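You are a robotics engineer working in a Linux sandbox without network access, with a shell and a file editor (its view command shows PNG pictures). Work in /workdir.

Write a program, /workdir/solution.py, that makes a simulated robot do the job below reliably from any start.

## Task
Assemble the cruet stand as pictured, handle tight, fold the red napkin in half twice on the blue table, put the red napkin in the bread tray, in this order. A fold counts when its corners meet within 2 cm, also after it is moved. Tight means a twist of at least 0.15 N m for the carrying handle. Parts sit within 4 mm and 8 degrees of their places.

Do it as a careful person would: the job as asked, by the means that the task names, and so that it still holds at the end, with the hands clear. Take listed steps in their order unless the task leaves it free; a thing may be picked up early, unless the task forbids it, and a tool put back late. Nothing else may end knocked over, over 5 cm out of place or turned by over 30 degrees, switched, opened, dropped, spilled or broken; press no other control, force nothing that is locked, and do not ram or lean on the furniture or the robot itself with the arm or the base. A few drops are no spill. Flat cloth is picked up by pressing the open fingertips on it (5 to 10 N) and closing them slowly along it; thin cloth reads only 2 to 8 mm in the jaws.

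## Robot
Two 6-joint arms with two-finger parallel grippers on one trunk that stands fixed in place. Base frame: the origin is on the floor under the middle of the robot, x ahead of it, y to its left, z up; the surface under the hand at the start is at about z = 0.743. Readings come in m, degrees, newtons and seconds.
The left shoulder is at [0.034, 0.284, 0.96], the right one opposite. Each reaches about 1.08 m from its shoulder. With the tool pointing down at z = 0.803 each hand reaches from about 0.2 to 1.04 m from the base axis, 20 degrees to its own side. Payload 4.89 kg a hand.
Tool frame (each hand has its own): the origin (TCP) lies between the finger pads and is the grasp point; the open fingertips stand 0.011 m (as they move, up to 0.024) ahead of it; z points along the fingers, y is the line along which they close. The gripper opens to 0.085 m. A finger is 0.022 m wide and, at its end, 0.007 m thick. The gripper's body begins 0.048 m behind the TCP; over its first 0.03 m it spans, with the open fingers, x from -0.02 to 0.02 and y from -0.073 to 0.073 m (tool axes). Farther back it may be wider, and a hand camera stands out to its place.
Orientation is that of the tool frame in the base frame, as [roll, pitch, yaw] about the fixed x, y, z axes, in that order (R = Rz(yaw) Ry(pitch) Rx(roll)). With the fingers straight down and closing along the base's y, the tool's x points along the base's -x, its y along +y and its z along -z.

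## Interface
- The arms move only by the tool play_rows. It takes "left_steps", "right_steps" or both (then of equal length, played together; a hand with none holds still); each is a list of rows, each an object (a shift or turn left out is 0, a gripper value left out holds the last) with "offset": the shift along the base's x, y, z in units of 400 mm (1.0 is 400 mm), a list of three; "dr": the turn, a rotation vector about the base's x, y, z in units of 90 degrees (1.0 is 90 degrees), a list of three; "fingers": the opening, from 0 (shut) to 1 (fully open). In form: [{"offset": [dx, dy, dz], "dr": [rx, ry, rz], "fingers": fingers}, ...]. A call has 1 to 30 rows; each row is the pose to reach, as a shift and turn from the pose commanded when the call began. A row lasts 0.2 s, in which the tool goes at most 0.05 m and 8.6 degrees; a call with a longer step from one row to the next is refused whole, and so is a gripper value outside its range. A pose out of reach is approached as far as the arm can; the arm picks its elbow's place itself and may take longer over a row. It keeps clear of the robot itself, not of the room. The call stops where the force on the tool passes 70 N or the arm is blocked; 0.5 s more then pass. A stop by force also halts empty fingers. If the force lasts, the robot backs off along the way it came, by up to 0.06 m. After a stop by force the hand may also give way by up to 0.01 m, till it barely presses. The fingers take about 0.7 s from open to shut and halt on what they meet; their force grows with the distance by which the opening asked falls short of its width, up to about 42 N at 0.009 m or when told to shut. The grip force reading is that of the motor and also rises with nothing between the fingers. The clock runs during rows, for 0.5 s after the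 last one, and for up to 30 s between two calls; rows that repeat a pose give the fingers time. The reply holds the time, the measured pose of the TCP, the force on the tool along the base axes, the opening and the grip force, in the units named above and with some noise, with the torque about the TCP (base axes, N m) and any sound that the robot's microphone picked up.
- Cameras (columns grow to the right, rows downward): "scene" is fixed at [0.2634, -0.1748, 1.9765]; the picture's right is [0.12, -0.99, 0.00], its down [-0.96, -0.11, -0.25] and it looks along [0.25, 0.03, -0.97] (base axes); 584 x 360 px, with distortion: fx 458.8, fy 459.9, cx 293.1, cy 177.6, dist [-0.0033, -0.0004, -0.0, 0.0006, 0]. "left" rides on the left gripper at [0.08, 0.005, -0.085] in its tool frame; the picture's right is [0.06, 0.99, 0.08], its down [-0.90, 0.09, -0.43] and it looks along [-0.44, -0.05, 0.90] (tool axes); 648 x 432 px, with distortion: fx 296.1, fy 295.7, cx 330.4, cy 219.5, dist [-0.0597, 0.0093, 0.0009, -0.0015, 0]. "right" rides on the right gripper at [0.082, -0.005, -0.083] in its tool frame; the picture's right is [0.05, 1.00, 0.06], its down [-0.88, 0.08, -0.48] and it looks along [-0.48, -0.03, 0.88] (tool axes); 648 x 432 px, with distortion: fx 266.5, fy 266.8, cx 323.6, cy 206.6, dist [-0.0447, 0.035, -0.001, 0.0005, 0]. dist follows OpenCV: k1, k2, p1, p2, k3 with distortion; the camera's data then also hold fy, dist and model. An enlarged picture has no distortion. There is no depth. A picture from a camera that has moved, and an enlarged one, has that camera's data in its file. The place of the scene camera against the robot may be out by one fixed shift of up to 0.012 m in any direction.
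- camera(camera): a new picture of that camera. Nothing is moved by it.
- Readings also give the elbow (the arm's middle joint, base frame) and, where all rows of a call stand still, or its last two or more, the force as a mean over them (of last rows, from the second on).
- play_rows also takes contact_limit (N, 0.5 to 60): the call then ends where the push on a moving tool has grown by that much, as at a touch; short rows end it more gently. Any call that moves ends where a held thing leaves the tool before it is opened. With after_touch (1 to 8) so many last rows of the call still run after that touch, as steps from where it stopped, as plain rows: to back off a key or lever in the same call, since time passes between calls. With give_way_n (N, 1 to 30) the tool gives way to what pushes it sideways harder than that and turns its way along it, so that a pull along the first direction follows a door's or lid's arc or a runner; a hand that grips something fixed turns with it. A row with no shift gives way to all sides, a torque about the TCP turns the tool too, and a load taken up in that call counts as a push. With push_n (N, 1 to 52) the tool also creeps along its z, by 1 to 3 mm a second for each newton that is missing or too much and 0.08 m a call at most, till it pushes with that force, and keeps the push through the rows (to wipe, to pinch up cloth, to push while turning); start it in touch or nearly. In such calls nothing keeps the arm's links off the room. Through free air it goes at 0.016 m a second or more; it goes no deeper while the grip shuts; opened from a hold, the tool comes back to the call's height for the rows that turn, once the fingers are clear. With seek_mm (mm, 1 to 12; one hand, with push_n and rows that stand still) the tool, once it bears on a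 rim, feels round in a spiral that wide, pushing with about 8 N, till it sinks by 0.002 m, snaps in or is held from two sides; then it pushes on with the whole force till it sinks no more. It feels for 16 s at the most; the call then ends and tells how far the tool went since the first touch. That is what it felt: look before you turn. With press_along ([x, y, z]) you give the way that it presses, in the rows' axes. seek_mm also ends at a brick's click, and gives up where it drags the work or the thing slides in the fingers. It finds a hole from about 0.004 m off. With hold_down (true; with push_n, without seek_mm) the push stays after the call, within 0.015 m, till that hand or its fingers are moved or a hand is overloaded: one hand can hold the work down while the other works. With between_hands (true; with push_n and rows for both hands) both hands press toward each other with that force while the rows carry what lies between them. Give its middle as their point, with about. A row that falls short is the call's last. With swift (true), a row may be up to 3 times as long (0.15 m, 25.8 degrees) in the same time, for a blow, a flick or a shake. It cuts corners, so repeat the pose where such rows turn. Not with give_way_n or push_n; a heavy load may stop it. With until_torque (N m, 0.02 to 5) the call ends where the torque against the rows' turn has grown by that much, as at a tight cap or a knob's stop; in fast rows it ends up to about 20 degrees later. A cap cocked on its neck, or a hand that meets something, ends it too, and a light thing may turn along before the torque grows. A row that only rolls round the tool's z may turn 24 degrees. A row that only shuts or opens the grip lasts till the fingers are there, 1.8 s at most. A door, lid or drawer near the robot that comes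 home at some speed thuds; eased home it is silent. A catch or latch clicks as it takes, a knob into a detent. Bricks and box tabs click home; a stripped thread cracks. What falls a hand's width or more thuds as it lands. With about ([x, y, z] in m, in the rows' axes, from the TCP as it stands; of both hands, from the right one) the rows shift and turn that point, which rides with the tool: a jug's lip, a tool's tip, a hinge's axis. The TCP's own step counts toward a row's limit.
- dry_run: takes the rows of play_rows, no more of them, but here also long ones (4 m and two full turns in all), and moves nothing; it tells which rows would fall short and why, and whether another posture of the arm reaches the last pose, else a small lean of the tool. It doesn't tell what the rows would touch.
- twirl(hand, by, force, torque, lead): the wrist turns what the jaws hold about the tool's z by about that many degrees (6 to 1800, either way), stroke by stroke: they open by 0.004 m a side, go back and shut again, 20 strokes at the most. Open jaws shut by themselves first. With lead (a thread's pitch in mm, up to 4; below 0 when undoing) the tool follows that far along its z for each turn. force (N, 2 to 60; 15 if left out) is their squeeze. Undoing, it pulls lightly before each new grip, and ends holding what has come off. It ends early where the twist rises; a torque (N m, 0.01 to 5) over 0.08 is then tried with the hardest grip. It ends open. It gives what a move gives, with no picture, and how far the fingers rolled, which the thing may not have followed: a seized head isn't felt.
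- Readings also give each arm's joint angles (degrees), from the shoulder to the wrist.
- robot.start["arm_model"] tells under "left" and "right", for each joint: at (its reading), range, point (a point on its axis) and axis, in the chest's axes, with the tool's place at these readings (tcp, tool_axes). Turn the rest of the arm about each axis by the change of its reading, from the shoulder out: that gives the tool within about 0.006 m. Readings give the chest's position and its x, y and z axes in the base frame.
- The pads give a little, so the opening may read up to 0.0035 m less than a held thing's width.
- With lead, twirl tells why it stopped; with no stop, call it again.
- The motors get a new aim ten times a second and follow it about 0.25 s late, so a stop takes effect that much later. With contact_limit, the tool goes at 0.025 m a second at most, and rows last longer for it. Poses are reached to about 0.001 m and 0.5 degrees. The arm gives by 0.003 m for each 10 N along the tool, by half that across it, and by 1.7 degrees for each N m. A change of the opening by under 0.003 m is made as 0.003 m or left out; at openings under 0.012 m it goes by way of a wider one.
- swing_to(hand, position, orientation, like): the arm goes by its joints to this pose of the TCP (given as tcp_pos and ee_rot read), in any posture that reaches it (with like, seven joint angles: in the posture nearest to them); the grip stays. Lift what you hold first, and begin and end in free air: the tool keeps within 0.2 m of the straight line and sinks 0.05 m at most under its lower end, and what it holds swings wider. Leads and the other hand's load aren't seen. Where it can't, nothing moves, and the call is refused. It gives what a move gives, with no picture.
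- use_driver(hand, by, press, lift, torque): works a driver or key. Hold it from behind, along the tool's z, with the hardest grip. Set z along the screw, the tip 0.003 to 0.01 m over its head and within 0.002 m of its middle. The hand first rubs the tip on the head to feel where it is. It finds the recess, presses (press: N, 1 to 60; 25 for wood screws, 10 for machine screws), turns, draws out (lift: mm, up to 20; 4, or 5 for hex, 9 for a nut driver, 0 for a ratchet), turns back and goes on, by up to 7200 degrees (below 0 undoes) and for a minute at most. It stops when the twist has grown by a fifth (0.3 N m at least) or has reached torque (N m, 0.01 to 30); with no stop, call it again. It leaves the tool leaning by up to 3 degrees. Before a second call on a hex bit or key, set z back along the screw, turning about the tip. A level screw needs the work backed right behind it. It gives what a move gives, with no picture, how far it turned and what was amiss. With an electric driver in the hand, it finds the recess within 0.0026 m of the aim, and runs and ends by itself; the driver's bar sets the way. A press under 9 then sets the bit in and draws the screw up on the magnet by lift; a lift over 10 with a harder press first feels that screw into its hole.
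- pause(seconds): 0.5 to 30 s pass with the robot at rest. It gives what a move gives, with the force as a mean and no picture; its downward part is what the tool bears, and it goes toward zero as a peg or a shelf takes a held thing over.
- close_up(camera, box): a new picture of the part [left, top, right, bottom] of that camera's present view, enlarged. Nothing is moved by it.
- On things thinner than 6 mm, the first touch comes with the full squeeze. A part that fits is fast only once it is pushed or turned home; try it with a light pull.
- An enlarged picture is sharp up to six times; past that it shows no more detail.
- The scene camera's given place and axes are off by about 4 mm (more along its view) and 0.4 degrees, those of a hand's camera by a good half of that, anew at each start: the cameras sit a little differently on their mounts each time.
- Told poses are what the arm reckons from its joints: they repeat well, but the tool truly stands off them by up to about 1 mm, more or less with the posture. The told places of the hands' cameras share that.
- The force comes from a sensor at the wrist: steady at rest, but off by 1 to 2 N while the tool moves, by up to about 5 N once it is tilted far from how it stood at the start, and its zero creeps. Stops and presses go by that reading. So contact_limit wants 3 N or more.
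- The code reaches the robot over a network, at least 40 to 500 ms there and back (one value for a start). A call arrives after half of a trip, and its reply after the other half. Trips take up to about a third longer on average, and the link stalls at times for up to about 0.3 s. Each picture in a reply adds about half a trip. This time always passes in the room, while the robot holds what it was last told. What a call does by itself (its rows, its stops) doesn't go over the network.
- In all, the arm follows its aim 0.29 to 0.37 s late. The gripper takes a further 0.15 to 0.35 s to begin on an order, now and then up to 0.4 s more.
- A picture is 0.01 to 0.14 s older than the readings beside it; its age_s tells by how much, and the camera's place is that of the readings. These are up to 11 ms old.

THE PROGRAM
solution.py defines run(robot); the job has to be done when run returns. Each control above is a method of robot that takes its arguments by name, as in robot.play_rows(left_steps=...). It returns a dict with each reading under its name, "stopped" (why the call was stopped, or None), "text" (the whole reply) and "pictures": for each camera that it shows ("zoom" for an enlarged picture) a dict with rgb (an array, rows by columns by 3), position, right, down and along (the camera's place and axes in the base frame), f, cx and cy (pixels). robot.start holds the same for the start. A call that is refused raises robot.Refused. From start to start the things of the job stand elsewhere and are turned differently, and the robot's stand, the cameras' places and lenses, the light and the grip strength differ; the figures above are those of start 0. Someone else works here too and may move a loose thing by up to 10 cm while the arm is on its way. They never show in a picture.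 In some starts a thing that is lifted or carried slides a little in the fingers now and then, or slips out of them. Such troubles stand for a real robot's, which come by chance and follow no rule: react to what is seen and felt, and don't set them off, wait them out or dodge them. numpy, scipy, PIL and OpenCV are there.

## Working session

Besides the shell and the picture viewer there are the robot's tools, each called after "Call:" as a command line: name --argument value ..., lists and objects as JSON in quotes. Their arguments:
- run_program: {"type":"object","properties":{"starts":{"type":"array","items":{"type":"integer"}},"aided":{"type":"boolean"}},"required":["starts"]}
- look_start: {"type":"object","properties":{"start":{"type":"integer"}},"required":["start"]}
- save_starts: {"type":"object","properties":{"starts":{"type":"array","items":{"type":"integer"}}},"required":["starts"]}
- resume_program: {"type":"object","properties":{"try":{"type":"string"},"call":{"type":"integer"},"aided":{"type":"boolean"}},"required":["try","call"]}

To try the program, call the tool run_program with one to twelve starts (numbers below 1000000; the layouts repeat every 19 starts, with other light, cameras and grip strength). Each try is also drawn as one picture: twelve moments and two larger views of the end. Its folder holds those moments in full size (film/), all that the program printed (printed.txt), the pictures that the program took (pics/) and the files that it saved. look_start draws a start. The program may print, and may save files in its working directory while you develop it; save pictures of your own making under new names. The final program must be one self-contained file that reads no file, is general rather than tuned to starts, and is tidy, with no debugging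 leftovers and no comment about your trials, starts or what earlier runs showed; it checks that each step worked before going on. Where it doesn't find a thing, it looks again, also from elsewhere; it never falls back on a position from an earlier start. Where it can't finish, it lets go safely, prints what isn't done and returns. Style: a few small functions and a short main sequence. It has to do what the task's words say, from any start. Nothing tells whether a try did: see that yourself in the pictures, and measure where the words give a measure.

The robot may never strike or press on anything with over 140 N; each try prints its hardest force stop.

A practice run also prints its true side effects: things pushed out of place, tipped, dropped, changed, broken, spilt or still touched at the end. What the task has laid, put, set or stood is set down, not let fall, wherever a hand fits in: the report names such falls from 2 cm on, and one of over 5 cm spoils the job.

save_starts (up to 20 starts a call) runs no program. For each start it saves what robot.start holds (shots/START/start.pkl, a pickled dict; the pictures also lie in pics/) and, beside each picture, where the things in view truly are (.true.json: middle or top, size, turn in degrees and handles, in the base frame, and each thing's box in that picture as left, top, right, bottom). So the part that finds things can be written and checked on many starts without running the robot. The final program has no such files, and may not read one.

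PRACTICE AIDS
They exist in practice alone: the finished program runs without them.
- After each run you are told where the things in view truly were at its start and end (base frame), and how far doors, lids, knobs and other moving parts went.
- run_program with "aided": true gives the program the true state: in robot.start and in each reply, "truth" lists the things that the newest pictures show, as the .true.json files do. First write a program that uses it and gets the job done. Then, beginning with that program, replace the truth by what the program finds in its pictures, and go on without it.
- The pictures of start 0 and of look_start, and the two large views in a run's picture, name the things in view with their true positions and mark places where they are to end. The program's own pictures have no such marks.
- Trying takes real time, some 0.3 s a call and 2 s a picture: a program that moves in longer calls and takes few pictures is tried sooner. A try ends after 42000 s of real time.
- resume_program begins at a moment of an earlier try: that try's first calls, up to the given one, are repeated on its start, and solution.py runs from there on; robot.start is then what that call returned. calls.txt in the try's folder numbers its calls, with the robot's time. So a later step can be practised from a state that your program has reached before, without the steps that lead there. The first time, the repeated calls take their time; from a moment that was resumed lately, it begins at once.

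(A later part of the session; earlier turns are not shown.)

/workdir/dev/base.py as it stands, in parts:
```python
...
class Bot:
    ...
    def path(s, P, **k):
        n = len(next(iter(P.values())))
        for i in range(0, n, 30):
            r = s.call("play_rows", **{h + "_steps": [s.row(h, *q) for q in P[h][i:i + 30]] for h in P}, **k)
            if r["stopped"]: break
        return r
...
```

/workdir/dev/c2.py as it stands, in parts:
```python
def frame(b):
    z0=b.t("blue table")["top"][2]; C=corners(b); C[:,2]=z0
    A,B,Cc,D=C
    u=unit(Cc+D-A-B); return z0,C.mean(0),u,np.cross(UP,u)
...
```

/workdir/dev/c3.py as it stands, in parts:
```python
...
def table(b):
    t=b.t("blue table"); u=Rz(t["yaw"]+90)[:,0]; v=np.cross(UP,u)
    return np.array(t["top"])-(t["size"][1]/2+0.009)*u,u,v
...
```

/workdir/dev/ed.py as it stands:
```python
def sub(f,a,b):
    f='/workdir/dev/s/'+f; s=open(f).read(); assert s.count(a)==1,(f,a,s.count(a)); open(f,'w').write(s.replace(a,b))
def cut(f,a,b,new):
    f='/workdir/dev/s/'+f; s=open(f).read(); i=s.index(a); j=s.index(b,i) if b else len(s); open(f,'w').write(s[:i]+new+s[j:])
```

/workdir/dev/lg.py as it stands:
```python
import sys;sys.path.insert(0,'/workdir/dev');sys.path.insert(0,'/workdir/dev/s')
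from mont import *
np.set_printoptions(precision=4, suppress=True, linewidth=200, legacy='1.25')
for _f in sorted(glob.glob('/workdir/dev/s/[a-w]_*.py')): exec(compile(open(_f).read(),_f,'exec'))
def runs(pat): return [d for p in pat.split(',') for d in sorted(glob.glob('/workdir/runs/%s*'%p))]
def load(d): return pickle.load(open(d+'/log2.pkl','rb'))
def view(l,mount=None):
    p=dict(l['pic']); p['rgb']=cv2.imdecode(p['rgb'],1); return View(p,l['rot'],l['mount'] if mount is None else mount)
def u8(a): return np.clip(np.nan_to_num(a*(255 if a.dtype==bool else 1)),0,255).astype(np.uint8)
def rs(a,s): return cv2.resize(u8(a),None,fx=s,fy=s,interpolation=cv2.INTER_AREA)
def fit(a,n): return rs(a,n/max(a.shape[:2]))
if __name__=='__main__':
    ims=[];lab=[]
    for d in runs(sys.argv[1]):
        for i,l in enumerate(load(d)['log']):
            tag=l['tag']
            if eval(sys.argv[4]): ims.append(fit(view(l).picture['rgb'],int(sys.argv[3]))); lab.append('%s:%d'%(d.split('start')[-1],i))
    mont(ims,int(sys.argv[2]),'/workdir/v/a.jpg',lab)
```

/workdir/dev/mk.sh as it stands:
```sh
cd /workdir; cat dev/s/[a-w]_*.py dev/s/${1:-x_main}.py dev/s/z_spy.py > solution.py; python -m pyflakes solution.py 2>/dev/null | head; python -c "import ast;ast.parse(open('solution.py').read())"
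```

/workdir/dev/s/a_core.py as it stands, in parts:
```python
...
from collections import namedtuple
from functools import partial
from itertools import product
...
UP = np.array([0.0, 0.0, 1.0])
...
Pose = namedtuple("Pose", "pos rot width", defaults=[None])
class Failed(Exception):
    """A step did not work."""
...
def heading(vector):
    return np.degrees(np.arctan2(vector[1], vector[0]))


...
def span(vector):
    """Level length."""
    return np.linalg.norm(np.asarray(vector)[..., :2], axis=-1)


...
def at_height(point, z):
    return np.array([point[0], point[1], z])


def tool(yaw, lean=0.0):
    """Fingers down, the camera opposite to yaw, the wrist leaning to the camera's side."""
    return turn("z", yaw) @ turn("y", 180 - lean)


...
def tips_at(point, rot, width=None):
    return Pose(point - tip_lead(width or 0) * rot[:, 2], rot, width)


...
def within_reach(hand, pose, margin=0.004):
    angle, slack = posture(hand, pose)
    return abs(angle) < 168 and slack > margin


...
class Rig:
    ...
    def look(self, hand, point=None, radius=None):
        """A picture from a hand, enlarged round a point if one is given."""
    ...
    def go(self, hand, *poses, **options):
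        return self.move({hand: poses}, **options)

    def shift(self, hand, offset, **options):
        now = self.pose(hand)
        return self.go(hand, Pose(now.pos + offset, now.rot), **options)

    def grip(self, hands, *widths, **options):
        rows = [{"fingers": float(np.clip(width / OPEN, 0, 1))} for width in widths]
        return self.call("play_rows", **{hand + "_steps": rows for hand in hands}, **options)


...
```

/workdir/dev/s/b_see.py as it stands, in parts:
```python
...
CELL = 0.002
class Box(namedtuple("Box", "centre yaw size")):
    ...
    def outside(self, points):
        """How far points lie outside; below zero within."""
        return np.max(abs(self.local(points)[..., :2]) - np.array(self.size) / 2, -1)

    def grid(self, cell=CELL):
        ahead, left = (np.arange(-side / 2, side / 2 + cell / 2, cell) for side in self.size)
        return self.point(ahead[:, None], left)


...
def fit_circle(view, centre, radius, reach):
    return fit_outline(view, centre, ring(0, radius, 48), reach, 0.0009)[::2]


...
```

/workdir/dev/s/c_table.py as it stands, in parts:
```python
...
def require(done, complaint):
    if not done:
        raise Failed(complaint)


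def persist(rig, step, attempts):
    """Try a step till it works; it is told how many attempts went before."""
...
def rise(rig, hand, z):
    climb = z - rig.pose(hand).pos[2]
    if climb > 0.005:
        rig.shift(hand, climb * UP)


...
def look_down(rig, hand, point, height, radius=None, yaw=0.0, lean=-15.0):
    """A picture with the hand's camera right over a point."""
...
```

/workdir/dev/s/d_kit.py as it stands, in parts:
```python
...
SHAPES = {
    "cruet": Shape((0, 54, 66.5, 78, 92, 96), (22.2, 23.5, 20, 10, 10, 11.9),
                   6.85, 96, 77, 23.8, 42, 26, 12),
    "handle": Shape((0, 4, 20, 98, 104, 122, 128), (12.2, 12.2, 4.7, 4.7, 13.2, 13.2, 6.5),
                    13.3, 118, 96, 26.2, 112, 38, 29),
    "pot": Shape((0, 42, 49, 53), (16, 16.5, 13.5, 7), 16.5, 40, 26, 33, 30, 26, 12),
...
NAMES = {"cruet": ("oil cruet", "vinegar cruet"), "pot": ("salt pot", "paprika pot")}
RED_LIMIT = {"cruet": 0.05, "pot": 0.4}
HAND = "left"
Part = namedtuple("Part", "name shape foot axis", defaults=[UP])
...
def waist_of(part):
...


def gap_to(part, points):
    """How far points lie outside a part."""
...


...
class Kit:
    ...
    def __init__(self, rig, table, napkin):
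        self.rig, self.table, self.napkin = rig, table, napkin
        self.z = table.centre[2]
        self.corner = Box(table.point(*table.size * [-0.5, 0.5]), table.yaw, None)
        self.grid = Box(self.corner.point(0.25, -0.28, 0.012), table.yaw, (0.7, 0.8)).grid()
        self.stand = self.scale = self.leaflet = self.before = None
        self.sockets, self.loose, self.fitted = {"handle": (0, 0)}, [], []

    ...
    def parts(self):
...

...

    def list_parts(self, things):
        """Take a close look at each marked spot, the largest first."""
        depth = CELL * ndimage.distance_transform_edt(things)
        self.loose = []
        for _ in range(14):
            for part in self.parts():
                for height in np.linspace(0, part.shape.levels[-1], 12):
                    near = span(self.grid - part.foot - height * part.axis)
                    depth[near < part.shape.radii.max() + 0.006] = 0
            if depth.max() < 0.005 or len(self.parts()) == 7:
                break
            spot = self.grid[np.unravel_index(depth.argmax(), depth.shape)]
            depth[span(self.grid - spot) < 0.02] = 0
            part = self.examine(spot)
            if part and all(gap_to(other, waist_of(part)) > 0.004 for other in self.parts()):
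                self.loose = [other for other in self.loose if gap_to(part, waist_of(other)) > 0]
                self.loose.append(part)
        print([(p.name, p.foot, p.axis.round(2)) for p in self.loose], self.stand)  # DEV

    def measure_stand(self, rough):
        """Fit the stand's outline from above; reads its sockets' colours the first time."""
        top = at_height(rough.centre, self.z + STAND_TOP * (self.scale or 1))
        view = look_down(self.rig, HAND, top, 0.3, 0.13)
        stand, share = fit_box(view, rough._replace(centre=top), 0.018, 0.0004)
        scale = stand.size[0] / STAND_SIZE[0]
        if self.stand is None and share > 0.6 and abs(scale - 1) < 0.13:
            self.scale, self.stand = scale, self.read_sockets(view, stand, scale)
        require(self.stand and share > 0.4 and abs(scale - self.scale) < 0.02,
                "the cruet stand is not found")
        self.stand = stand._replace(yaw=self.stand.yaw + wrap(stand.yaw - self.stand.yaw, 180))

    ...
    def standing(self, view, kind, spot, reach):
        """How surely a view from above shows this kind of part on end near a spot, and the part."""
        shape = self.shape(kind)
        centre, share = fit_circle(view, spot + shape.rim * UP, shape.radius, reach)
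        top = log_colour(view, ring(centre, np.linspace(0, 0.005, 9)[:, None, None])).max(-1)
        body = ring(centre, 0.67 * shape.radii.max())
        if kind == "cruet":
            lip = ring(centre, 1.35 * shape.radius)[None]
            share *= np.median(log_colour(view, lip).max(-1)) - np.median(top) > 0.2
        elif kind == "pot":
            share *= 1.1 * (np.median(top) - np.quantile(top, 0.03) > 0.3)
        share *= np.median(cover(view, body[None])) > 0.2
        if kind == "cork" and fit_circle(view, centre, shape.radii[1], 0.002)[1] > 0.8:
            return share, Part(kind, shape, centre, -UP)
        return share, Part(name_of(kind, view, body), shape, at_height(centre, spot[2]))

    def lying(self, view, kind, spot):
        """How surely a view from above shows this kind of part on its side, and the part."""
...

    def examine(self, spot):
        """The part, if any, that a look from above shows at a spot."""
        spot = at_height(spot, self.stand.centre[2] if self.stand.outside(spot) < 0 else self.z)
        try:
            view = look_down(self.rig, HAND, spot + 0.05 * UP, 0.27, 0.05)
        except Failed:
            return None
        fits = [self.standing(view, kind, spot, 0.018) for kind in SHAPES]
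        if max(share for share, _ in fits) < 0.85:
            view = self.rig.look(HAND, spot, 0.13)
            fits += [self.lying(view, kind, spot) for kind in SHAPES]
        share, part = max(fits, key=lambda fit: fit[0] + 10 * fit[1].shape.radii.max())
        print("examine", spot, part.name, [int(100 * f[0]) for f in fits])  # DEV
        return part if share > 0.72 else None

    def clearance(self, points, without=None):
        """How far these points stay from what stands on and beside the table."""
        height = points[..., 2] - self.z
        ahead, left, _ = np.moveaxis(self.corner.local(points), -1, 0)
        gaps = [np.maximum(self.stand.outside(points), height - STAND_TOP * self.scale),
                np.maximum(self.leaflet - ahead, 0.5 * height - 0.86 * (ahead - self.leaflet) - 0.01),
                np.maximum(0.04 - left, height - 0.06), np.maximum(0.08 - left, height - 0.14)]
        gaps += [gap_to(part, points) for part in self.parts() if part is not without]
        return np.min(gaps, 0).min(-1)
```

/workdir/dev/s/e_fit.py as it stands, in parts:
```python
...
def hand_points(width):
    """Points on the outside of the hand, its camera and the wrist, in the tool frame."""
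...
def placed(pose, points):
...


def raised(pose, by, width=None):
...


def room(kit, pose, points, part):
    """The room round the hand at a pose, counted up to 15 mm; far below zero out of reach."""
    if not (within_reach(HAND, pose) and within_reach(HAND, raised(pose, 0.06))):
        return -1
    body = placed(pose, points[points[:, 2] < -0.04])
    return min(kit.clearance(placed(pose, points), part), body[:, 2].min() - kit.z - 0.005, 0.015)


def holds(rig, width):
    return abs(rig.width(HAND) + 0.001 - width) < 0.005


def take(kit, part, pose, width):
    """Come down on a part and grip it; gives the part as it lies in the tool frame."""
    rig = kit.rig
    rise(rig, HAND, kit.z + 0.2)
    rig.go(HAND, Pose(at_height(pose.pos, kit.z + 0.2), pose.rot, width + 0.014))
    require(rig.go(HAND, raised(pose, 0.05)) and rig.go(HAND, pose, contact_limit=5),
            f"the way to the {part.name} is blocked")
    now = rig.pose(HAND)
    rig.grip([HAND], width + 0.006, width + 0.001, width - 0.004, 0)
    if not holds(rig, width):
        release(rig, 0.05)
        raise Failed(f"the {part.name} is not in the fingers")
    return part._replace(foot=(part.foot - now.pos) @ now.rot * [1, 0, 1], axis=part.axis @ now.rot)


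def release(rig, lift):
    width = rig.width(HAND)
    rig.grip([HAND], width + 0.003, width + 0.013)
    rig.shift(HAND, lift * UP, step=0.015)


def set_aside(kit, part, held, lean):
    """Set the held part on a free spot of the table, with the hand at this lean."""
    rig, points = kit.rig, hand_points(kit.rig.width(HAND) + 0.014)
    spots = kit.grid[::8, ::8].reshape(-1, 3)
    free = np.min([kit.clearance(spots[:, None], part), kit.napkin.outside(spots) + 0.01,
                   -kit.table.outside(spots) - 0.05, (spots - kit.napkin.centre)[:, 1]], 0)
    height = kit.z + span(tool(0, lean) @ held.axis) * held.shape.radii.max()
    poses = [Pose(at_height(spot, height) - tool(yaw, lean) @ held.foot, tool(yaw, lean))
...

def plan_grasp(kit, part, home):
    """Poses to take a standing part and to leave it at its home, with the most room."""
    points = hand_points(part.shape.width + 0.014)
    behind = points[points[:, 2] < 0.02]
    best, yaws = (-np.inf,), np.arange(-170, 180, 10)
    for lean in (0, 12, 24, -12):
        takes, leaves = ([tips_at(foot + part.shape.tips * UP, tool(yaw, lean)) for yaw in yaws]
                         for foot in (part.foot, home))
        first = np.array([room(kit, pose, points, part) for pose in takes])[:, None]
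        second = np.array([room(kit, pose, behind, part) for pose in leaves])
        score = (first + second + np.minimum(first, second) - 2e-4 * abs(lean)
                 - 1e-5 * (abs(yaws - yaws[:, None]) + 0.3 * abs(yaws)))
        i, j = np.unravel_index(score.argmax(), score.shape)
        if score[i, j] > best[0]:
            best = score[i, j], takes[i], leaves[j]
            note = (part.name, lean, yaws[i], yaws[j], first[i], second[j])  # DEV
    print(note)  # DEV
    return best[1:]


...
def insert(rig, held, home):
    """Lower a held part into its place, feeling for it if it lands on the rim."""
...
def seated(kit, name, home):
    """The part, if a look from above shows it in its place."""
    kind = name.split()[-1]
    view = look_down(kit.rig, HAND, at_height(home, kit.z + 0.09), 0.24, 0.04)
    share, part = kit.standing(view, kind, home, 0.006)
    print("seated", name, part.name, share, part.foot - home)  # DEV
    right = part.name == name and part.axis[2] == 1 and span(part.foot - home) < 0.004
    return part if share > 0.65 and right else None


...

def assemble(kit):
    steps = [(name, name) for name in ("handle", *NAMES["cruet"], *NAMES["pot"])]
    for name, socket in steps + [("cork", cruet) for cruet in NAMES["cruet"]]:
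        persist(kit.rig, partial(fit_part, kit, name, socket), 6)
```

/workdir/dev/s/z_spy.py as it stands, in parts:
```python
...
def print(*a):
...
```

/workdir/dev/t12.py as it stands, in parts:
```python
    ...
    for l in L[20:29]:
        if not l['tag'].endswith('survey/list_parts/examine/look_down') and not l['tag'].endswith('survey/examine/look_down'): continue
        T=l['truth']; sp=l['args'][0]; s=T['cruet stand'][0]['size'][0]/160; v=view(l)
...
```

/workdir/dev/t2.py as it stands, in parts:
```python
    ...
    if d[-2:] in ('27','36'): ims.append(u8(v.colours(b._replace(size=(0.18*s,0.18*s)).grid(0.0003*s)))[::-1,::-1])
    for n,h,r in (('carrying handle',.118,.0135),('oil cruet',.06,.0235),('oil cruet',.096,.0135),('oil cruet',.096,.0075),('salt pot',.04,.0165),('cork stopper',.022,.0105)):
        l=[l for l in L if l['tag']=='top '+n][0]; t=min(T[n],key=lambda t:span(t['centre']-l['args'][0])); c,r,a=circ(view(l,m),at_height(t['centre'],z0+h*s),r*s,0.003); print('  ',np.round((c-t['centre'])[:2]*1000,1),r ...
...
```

View /workdir/v/a.jpg

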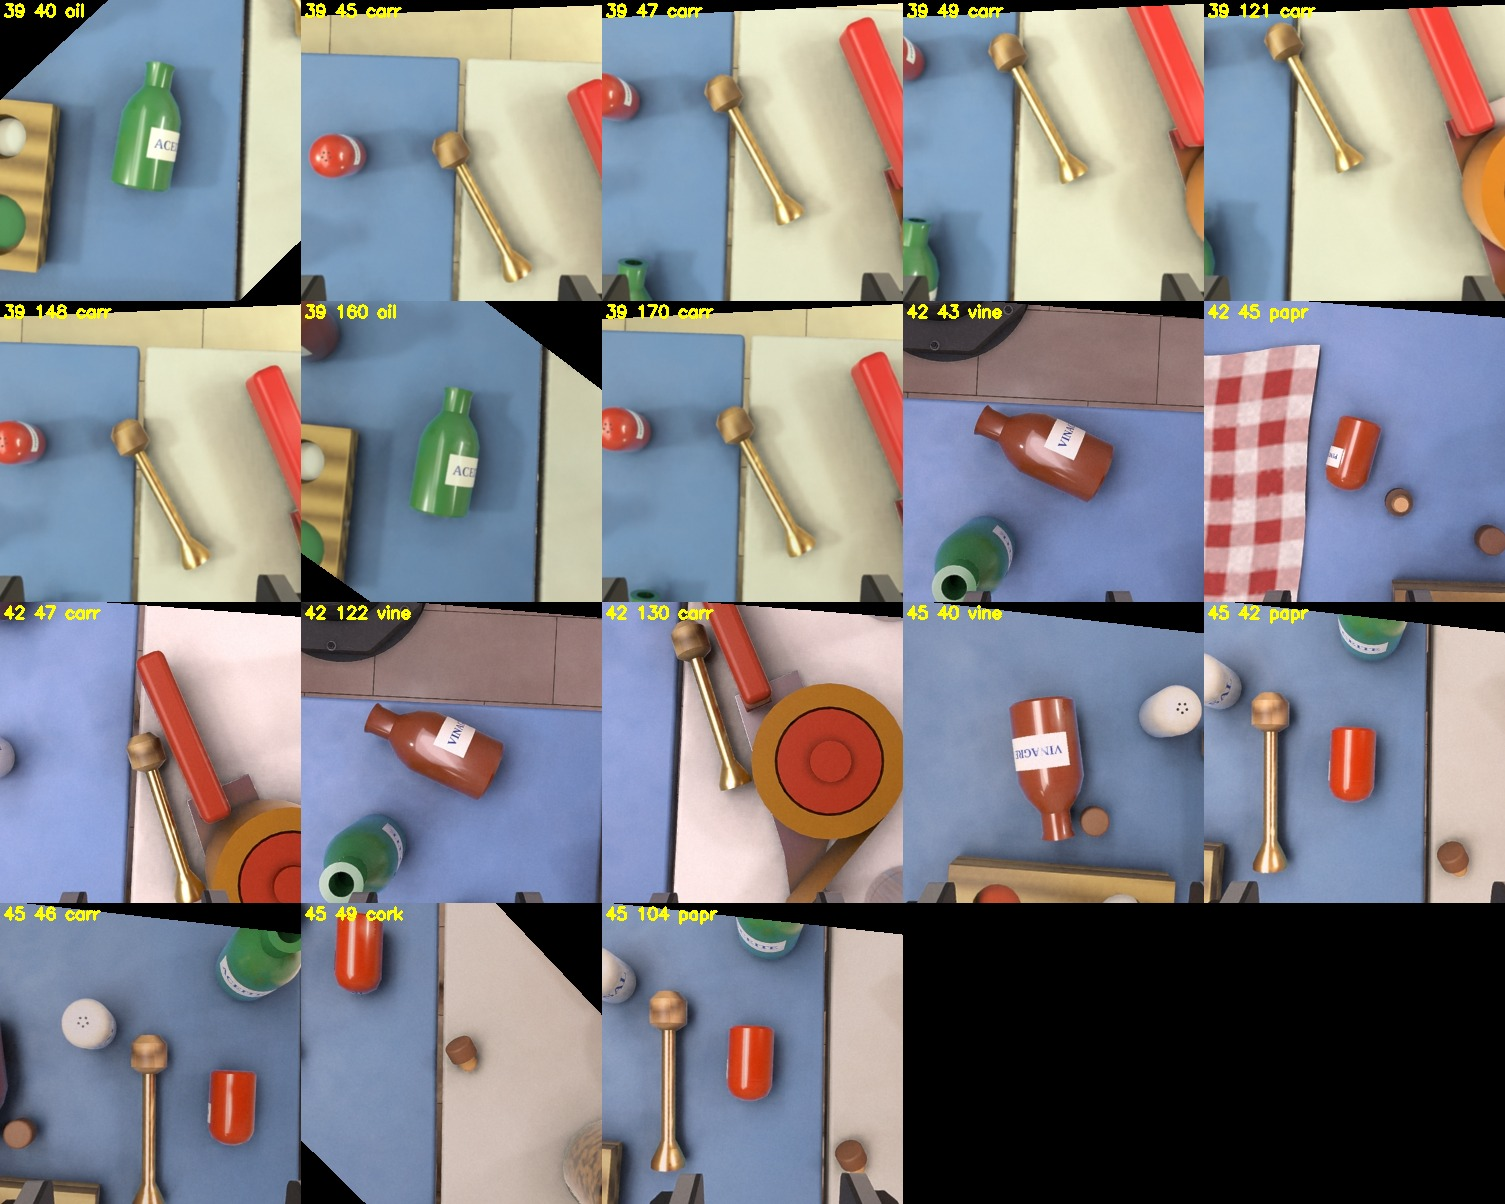

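```bash
cd /workdir && python - <<'E'
import sys; sys.path.insert(0,'dev')
from ed import *
cut('d_kit.py','    def list_parts','    def measure_stand','''    def list_parts(self, things):
        """Take a close look at the marked spots, the largest first, till all parts are found."""
        depth, fits = CELL * ndimage.distance_transform_edt(things), []
        self.loose, sure = [], []
        while len(sure) + len(self.fitted) < len(ORDER) and len(fits) < 14:
            for part in sure + self.parts()[len(self.loose):]:
                for height in np.linspace(0, part.shape.levels[-1], 12):
                    near = span(self.grid - part.foot - height * part.axis)
                    depth[near < part.shape.radii.max() + 0.006] = 0
            if depth.max() < 0.005:
                break
            spot = self.grid.reshape(-1, 3)[depth.argmax()]
            depth[span(self.grid - spot) < 0.02] = 0
            with suppress(Failed):
                fits.append(self.examine(spot, SHAPES))
            self.loose, sure, wanted = [], [], list(ORDER[len(self.fitted):])
            for share, part in sorted(fits, key=lambda fit: -fit[0]):
                apart = all(gap_to(other, waist_of(part)) > 0.004 for other in self.parts())
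                if share > 0.58 and part.name in wanted and apart:
                    wanted.remove(part.name)
                    self.loose.append(part)
                    sure += [part] * int(share > 0.74)
        print([(p.name, p.foot, p.axis.round(2)) for p in self.loose], self.stand)  # DEV

''')
sub('d_kit.py','''RED_LIMIT = {''','''ORDER = ("handle", *NAMES["cruet"], *NAMES["pot"], "cork", "cork")
RED_LIMIT = {''')
sub('a_core.py','from functools','from contextlib import suppress\nfrom functools')
sub('d_kit.py','''fit_circle(view, centre, shape.radii[1], 0.002)[1] > 0.8:
            return share, Part(kind, shape, centre, -UP)
        return share, Part(''','''fit_circle(view, centre, shape.radii[0], 0.002)[1] > 0.65:
            return share - 0.1, Part(kind, shape, centre, -UP)
        return share - 0.1, Part(''')
cut('d_kit.py','    def examine','    def clearance','''    def examine(self, spot, kinds):
        """How surely a look from above shows one of these kinds of part at a spot, and the part."""
        spot = at_height(spot, self.stand.centre[2] if self.stand.outside(spot) < 0 else self.z)
        view = look_down(self.rig, HAND, spot + 0.05 * UP, 0.27, 0.05)
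        fits = [self.standing(view, kind, spot, 0.018) for kind in kinds]
        if max(share for share, _ in fits) < 0.75:
            view = self.rig.look(HAND, spot, 0.13)
            fits += [self.lying(view, kind, spot) for kind in kinds]
        print("examine", spot, max(fits, key=lambda fit: fit[0])[1].name, [int(100 * f[0]) for f in fits])  # DEV
        return max(fits, key=lambda fit: fit[0] + 5 * fit[1].shape.radii.max())

''')
sub('d_kit.py','self.sockets, self.loose, self.fitted = {"handle": (0, 0)}, [], []','self.sockets, self.loose, self.fitted, self.blocked = {"handle": (0, 0)}, [], [], []')
cut('e_fit.py','def room(','def plan_grasp','''def room(kit, pose, points, part):
    """The room round the hand at a pose, counted up to 15 mm; less where it was blocked before."""
    if not (within_reach(HAND, pose) and within_reach(HAND, raised(pose, 0.06))):
        return -1
    blocked = sum(span(pose.pos - other.pos) < 0.02 and np.sum(pose.rot * other.rot) > 2.8
                  for other in kit.blocked)
    over_table = placed(pose, points[points[:, 2] < -0.04])[:, 2].min() - kit.z - 0.005
    return min(kit.clearance(placed(pose, points), part), over_table, 0.015) - 0.03 * blocked


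def holds(rig, width):
    return abs(rig.width(HAND) + 0.001 - width) < 0.005


def take(kit, part, pose, width):
    """Come down on a part and grip it; gives the part as it lies in the tool frame."""
    rig = kit.rig
    rise(rig, HAND, kit.z + 0.2)
    rig.go(HAND, Pose(at_height(pose.pos, kit.z + 0.2), pose.rot, width + 0.014))
    if not (rig.go(HAND, raised(pose, 0.05)) and rig.go(HAND, pose, contact_limit=5)):
        kit.blocked.append(pose)
        raise Failed(f"the way to the {part.name} is blocked")
    now = rig.pose(HAND)
    rig.grip([HAND], width + 0.006, width + 0.001, width - 0.004, 0)
    if not holds(rig, width):
        release(rig, max(width, rig.width(HAND)), 0.05)
        raise Failed(f"the {part.name} is not in the fingers")
    return part._replace(foot=(part.foot - now.pos) @ now.rot * [1, 0, 1], axis=part.axis @ now.rot)


def release(rig, width, lift):
    rig.grip([HAND], rig.width(HAND) + 0.003, width + 0.012)
    rig.shift(HAND, lift * UP, step=0.015)


def free_pose(kit, part, held, lean):
    """The pose, at this lean, that puts the held part on the table with the most room round it."""
    points = hand_points(kit.rig.width(HAND) + 0.02)
    spine = held.foot + np.linspace(0, held.shape.levels[-1], 9)[:, None] * held.axis
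    height = kit.z + span(tool(0, lean) @ held.axis) * held.shape.radii.max()
    spots, ways = kit.grid[::8, ::8].reshape(-1, 1, 3), []
    for yaw in range(-150, 151, 15):
        rot = tool(yaw, lean)
        ground = spots + (spine - held.foot) @ rot.T * [1, 1, 0]
        free = np.min([kit.napkin.outside(ground) + 0.01, -kit.table.outside(ground) - 0.05,
                       (ground - kit.napkin.centre)[..., 1]], (0, 2))
        free = np.minimum(free, kit.clearance(ground, part)) - 0.02 * (rot @ held.axis)[1]
        for i in np.argsort(-free)[:12]:
            pose = Pose(at_height(spots[i, 0], height) - rot @ held.foot, rot)
            ways.append((free[i] + 3 * room(kit, pose, points, part) - 1e-5 * abs(yaw), pose))
    return max(ways, key=lambda way: way[0])[1]


def set_aside(kit, part, held, lean):
    """Set the held part down on a free spot; gives where its waist then is."""
    rig, pose, high = kit.rig, free_pose(kit, part, held, lean), kit.z + 0.25
    width = rig.width(HAND)
    rise(rig, HAND, high)
    rig.go(HAND, pose._replace(pos=at_height(pose.pos, high)), raised(pose, 0.025), step=0.025)
    require(holds(rig, width), f"the {part.name} slipped out of the fingers")
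    rig.go(HAND, raised(pose, -0.008), contact_limit=4, step=0.003)
    release(rig, max(width, part.shape.width), 0.06)
    return placed(pose, waist_of(held))


def stand_up(kit, part):
    """Turn a fallen part a quarter toward upright, or if it is hemmed in, lay it in the open."""
    shape, ways = part.shape, []
    tilt = min(np.degrees(np.arccos(part.axis[2])), 90)
    yaws = [heading(part.axis)] if span(part.axis) else range(0, 180, 30)
    grips = [(shape.waist, lean) for lean in range(-75, 50, 10)]
    grips += [(max(shape.waist / 2, 0.016), lean) for lean in range(-35, 40, 10)]
    for (along, lean), yaw, side in product(grips, yaws, (1, -1)):
        rot, middle = tool(yaw + 90 + 90 * side, lean), part.foot + along * part.axis
        width = 2 * np.interp(along, shape.levels, shape.radii)
        depth = min((middle[2] - kit.z - 0.003 - 0.011 * span(rot[:, 2])) / -rot[2, 2], 0.01)
        pose, points = tips_at(middle + depth * rot[:, 2], rot), hand_points(width + 0.014)
        score, turned = room(kit, pose, points, part) + 0.02 * along, lean - side * tilt
        ways.append((score - 1e-5 * abs(lean), pose, width, lean))
        if ((points - (part.foot - pose.pos) @ rot) @ tool(0, turned)[2]).min() > 0.002:
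            ways.append((score + 0.012 - 1e-5 * abs(turned), pose, width, turned))
    _, pose, width, lean = max(ways, key=lambda way: way[0])
    print("stand_up", part.name, _, width, np.degrees(np.arcsin(-pose.rot[2, 0])), lean)  # DEV
    return set_aside(kit, part, take(kit, part, pose, width), lean)


def locate(kit, name):
    """A fresh look at a loose part, which is stood up if it has fallen."""
    known = [part for part in kit.loose if part.name == name]
    require(known, f"the {name} is not found")
    part = max(known, key=lambda part: part.axis[2])
    spot = waist_of(part)
    for _ in range(5):
        share, seen = kit.examine(spot, name.split()[-1:])
        require(share > 0.58 and seen.name == name, f"the {name} is no longer where it was")
        kit.loose, part = [seen if other is part else other for other in kit.loose], seen
        if part.axis[2] == 1:
            return part
        spot = stand_up(kit, part)
    raise Failed(f"the {name} does not stay upright")


''')
sub('e_fit.py','''        if ((points - (part.foot - pose.pos) @ rot) @ tool(0, turned)[2]).min() > 0.002:''','''        heights = (points - (part.foot - pose.pos) @ rot) @ tool(0, turned)[2]
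        if heights.min() + shape.radii.max() * (part.axis[2] < 0) > 0.002:''')
sub('e_fit.py','share > 0.65 and right','share > 0.58 and right')
cut('e_fit.py','def assemble',None,'''def assemble(kit):
    for name, socket in zip(ORDER, ORDER[:-2] + NAMES["cruet"]):
        persist(kit.rig, partial(fit_part, kit, name, socket), 6)
''')
E
python - <<'E'
import sys; sys.path.insert(0,'/workdir/dev')
from lg import *
R={}
for d in runs('028,029'):
    for l in load(d)['log'][20:70]:
        if not l['tag'].endswith('examine/look_down'): continue
        T=l['truth']; sp=l['args'][0]; s=T['cruet stand'][0]['size'][0]/160
        for t in T['cork stopper']:
            if span(sp-t['centre'])<0.01 and t['tilt'] in (0,180):
                v=view(l); c,sh=fit_circle(v,sp+(22*s-0.05)*UP,10.3*s,0.01); R.setdefault(t['tilt'],[]).append(int(100*fit_circle(v,c,6*s,0.002)[1]))
print(R)
E
sh dev/mk.sh
```

```text
{0: [0, 0, 33, 25, 35, 20, 0, 14, 0, 31, 31, 31, 0, 33, 29, 0, 31, 31, 25, 33, 0, 25, 33, 0, 0, 33, 0, 33, 27, 0, 41, 37, 25], 180: [83, 77, 81, 85, 91, 91]}
```

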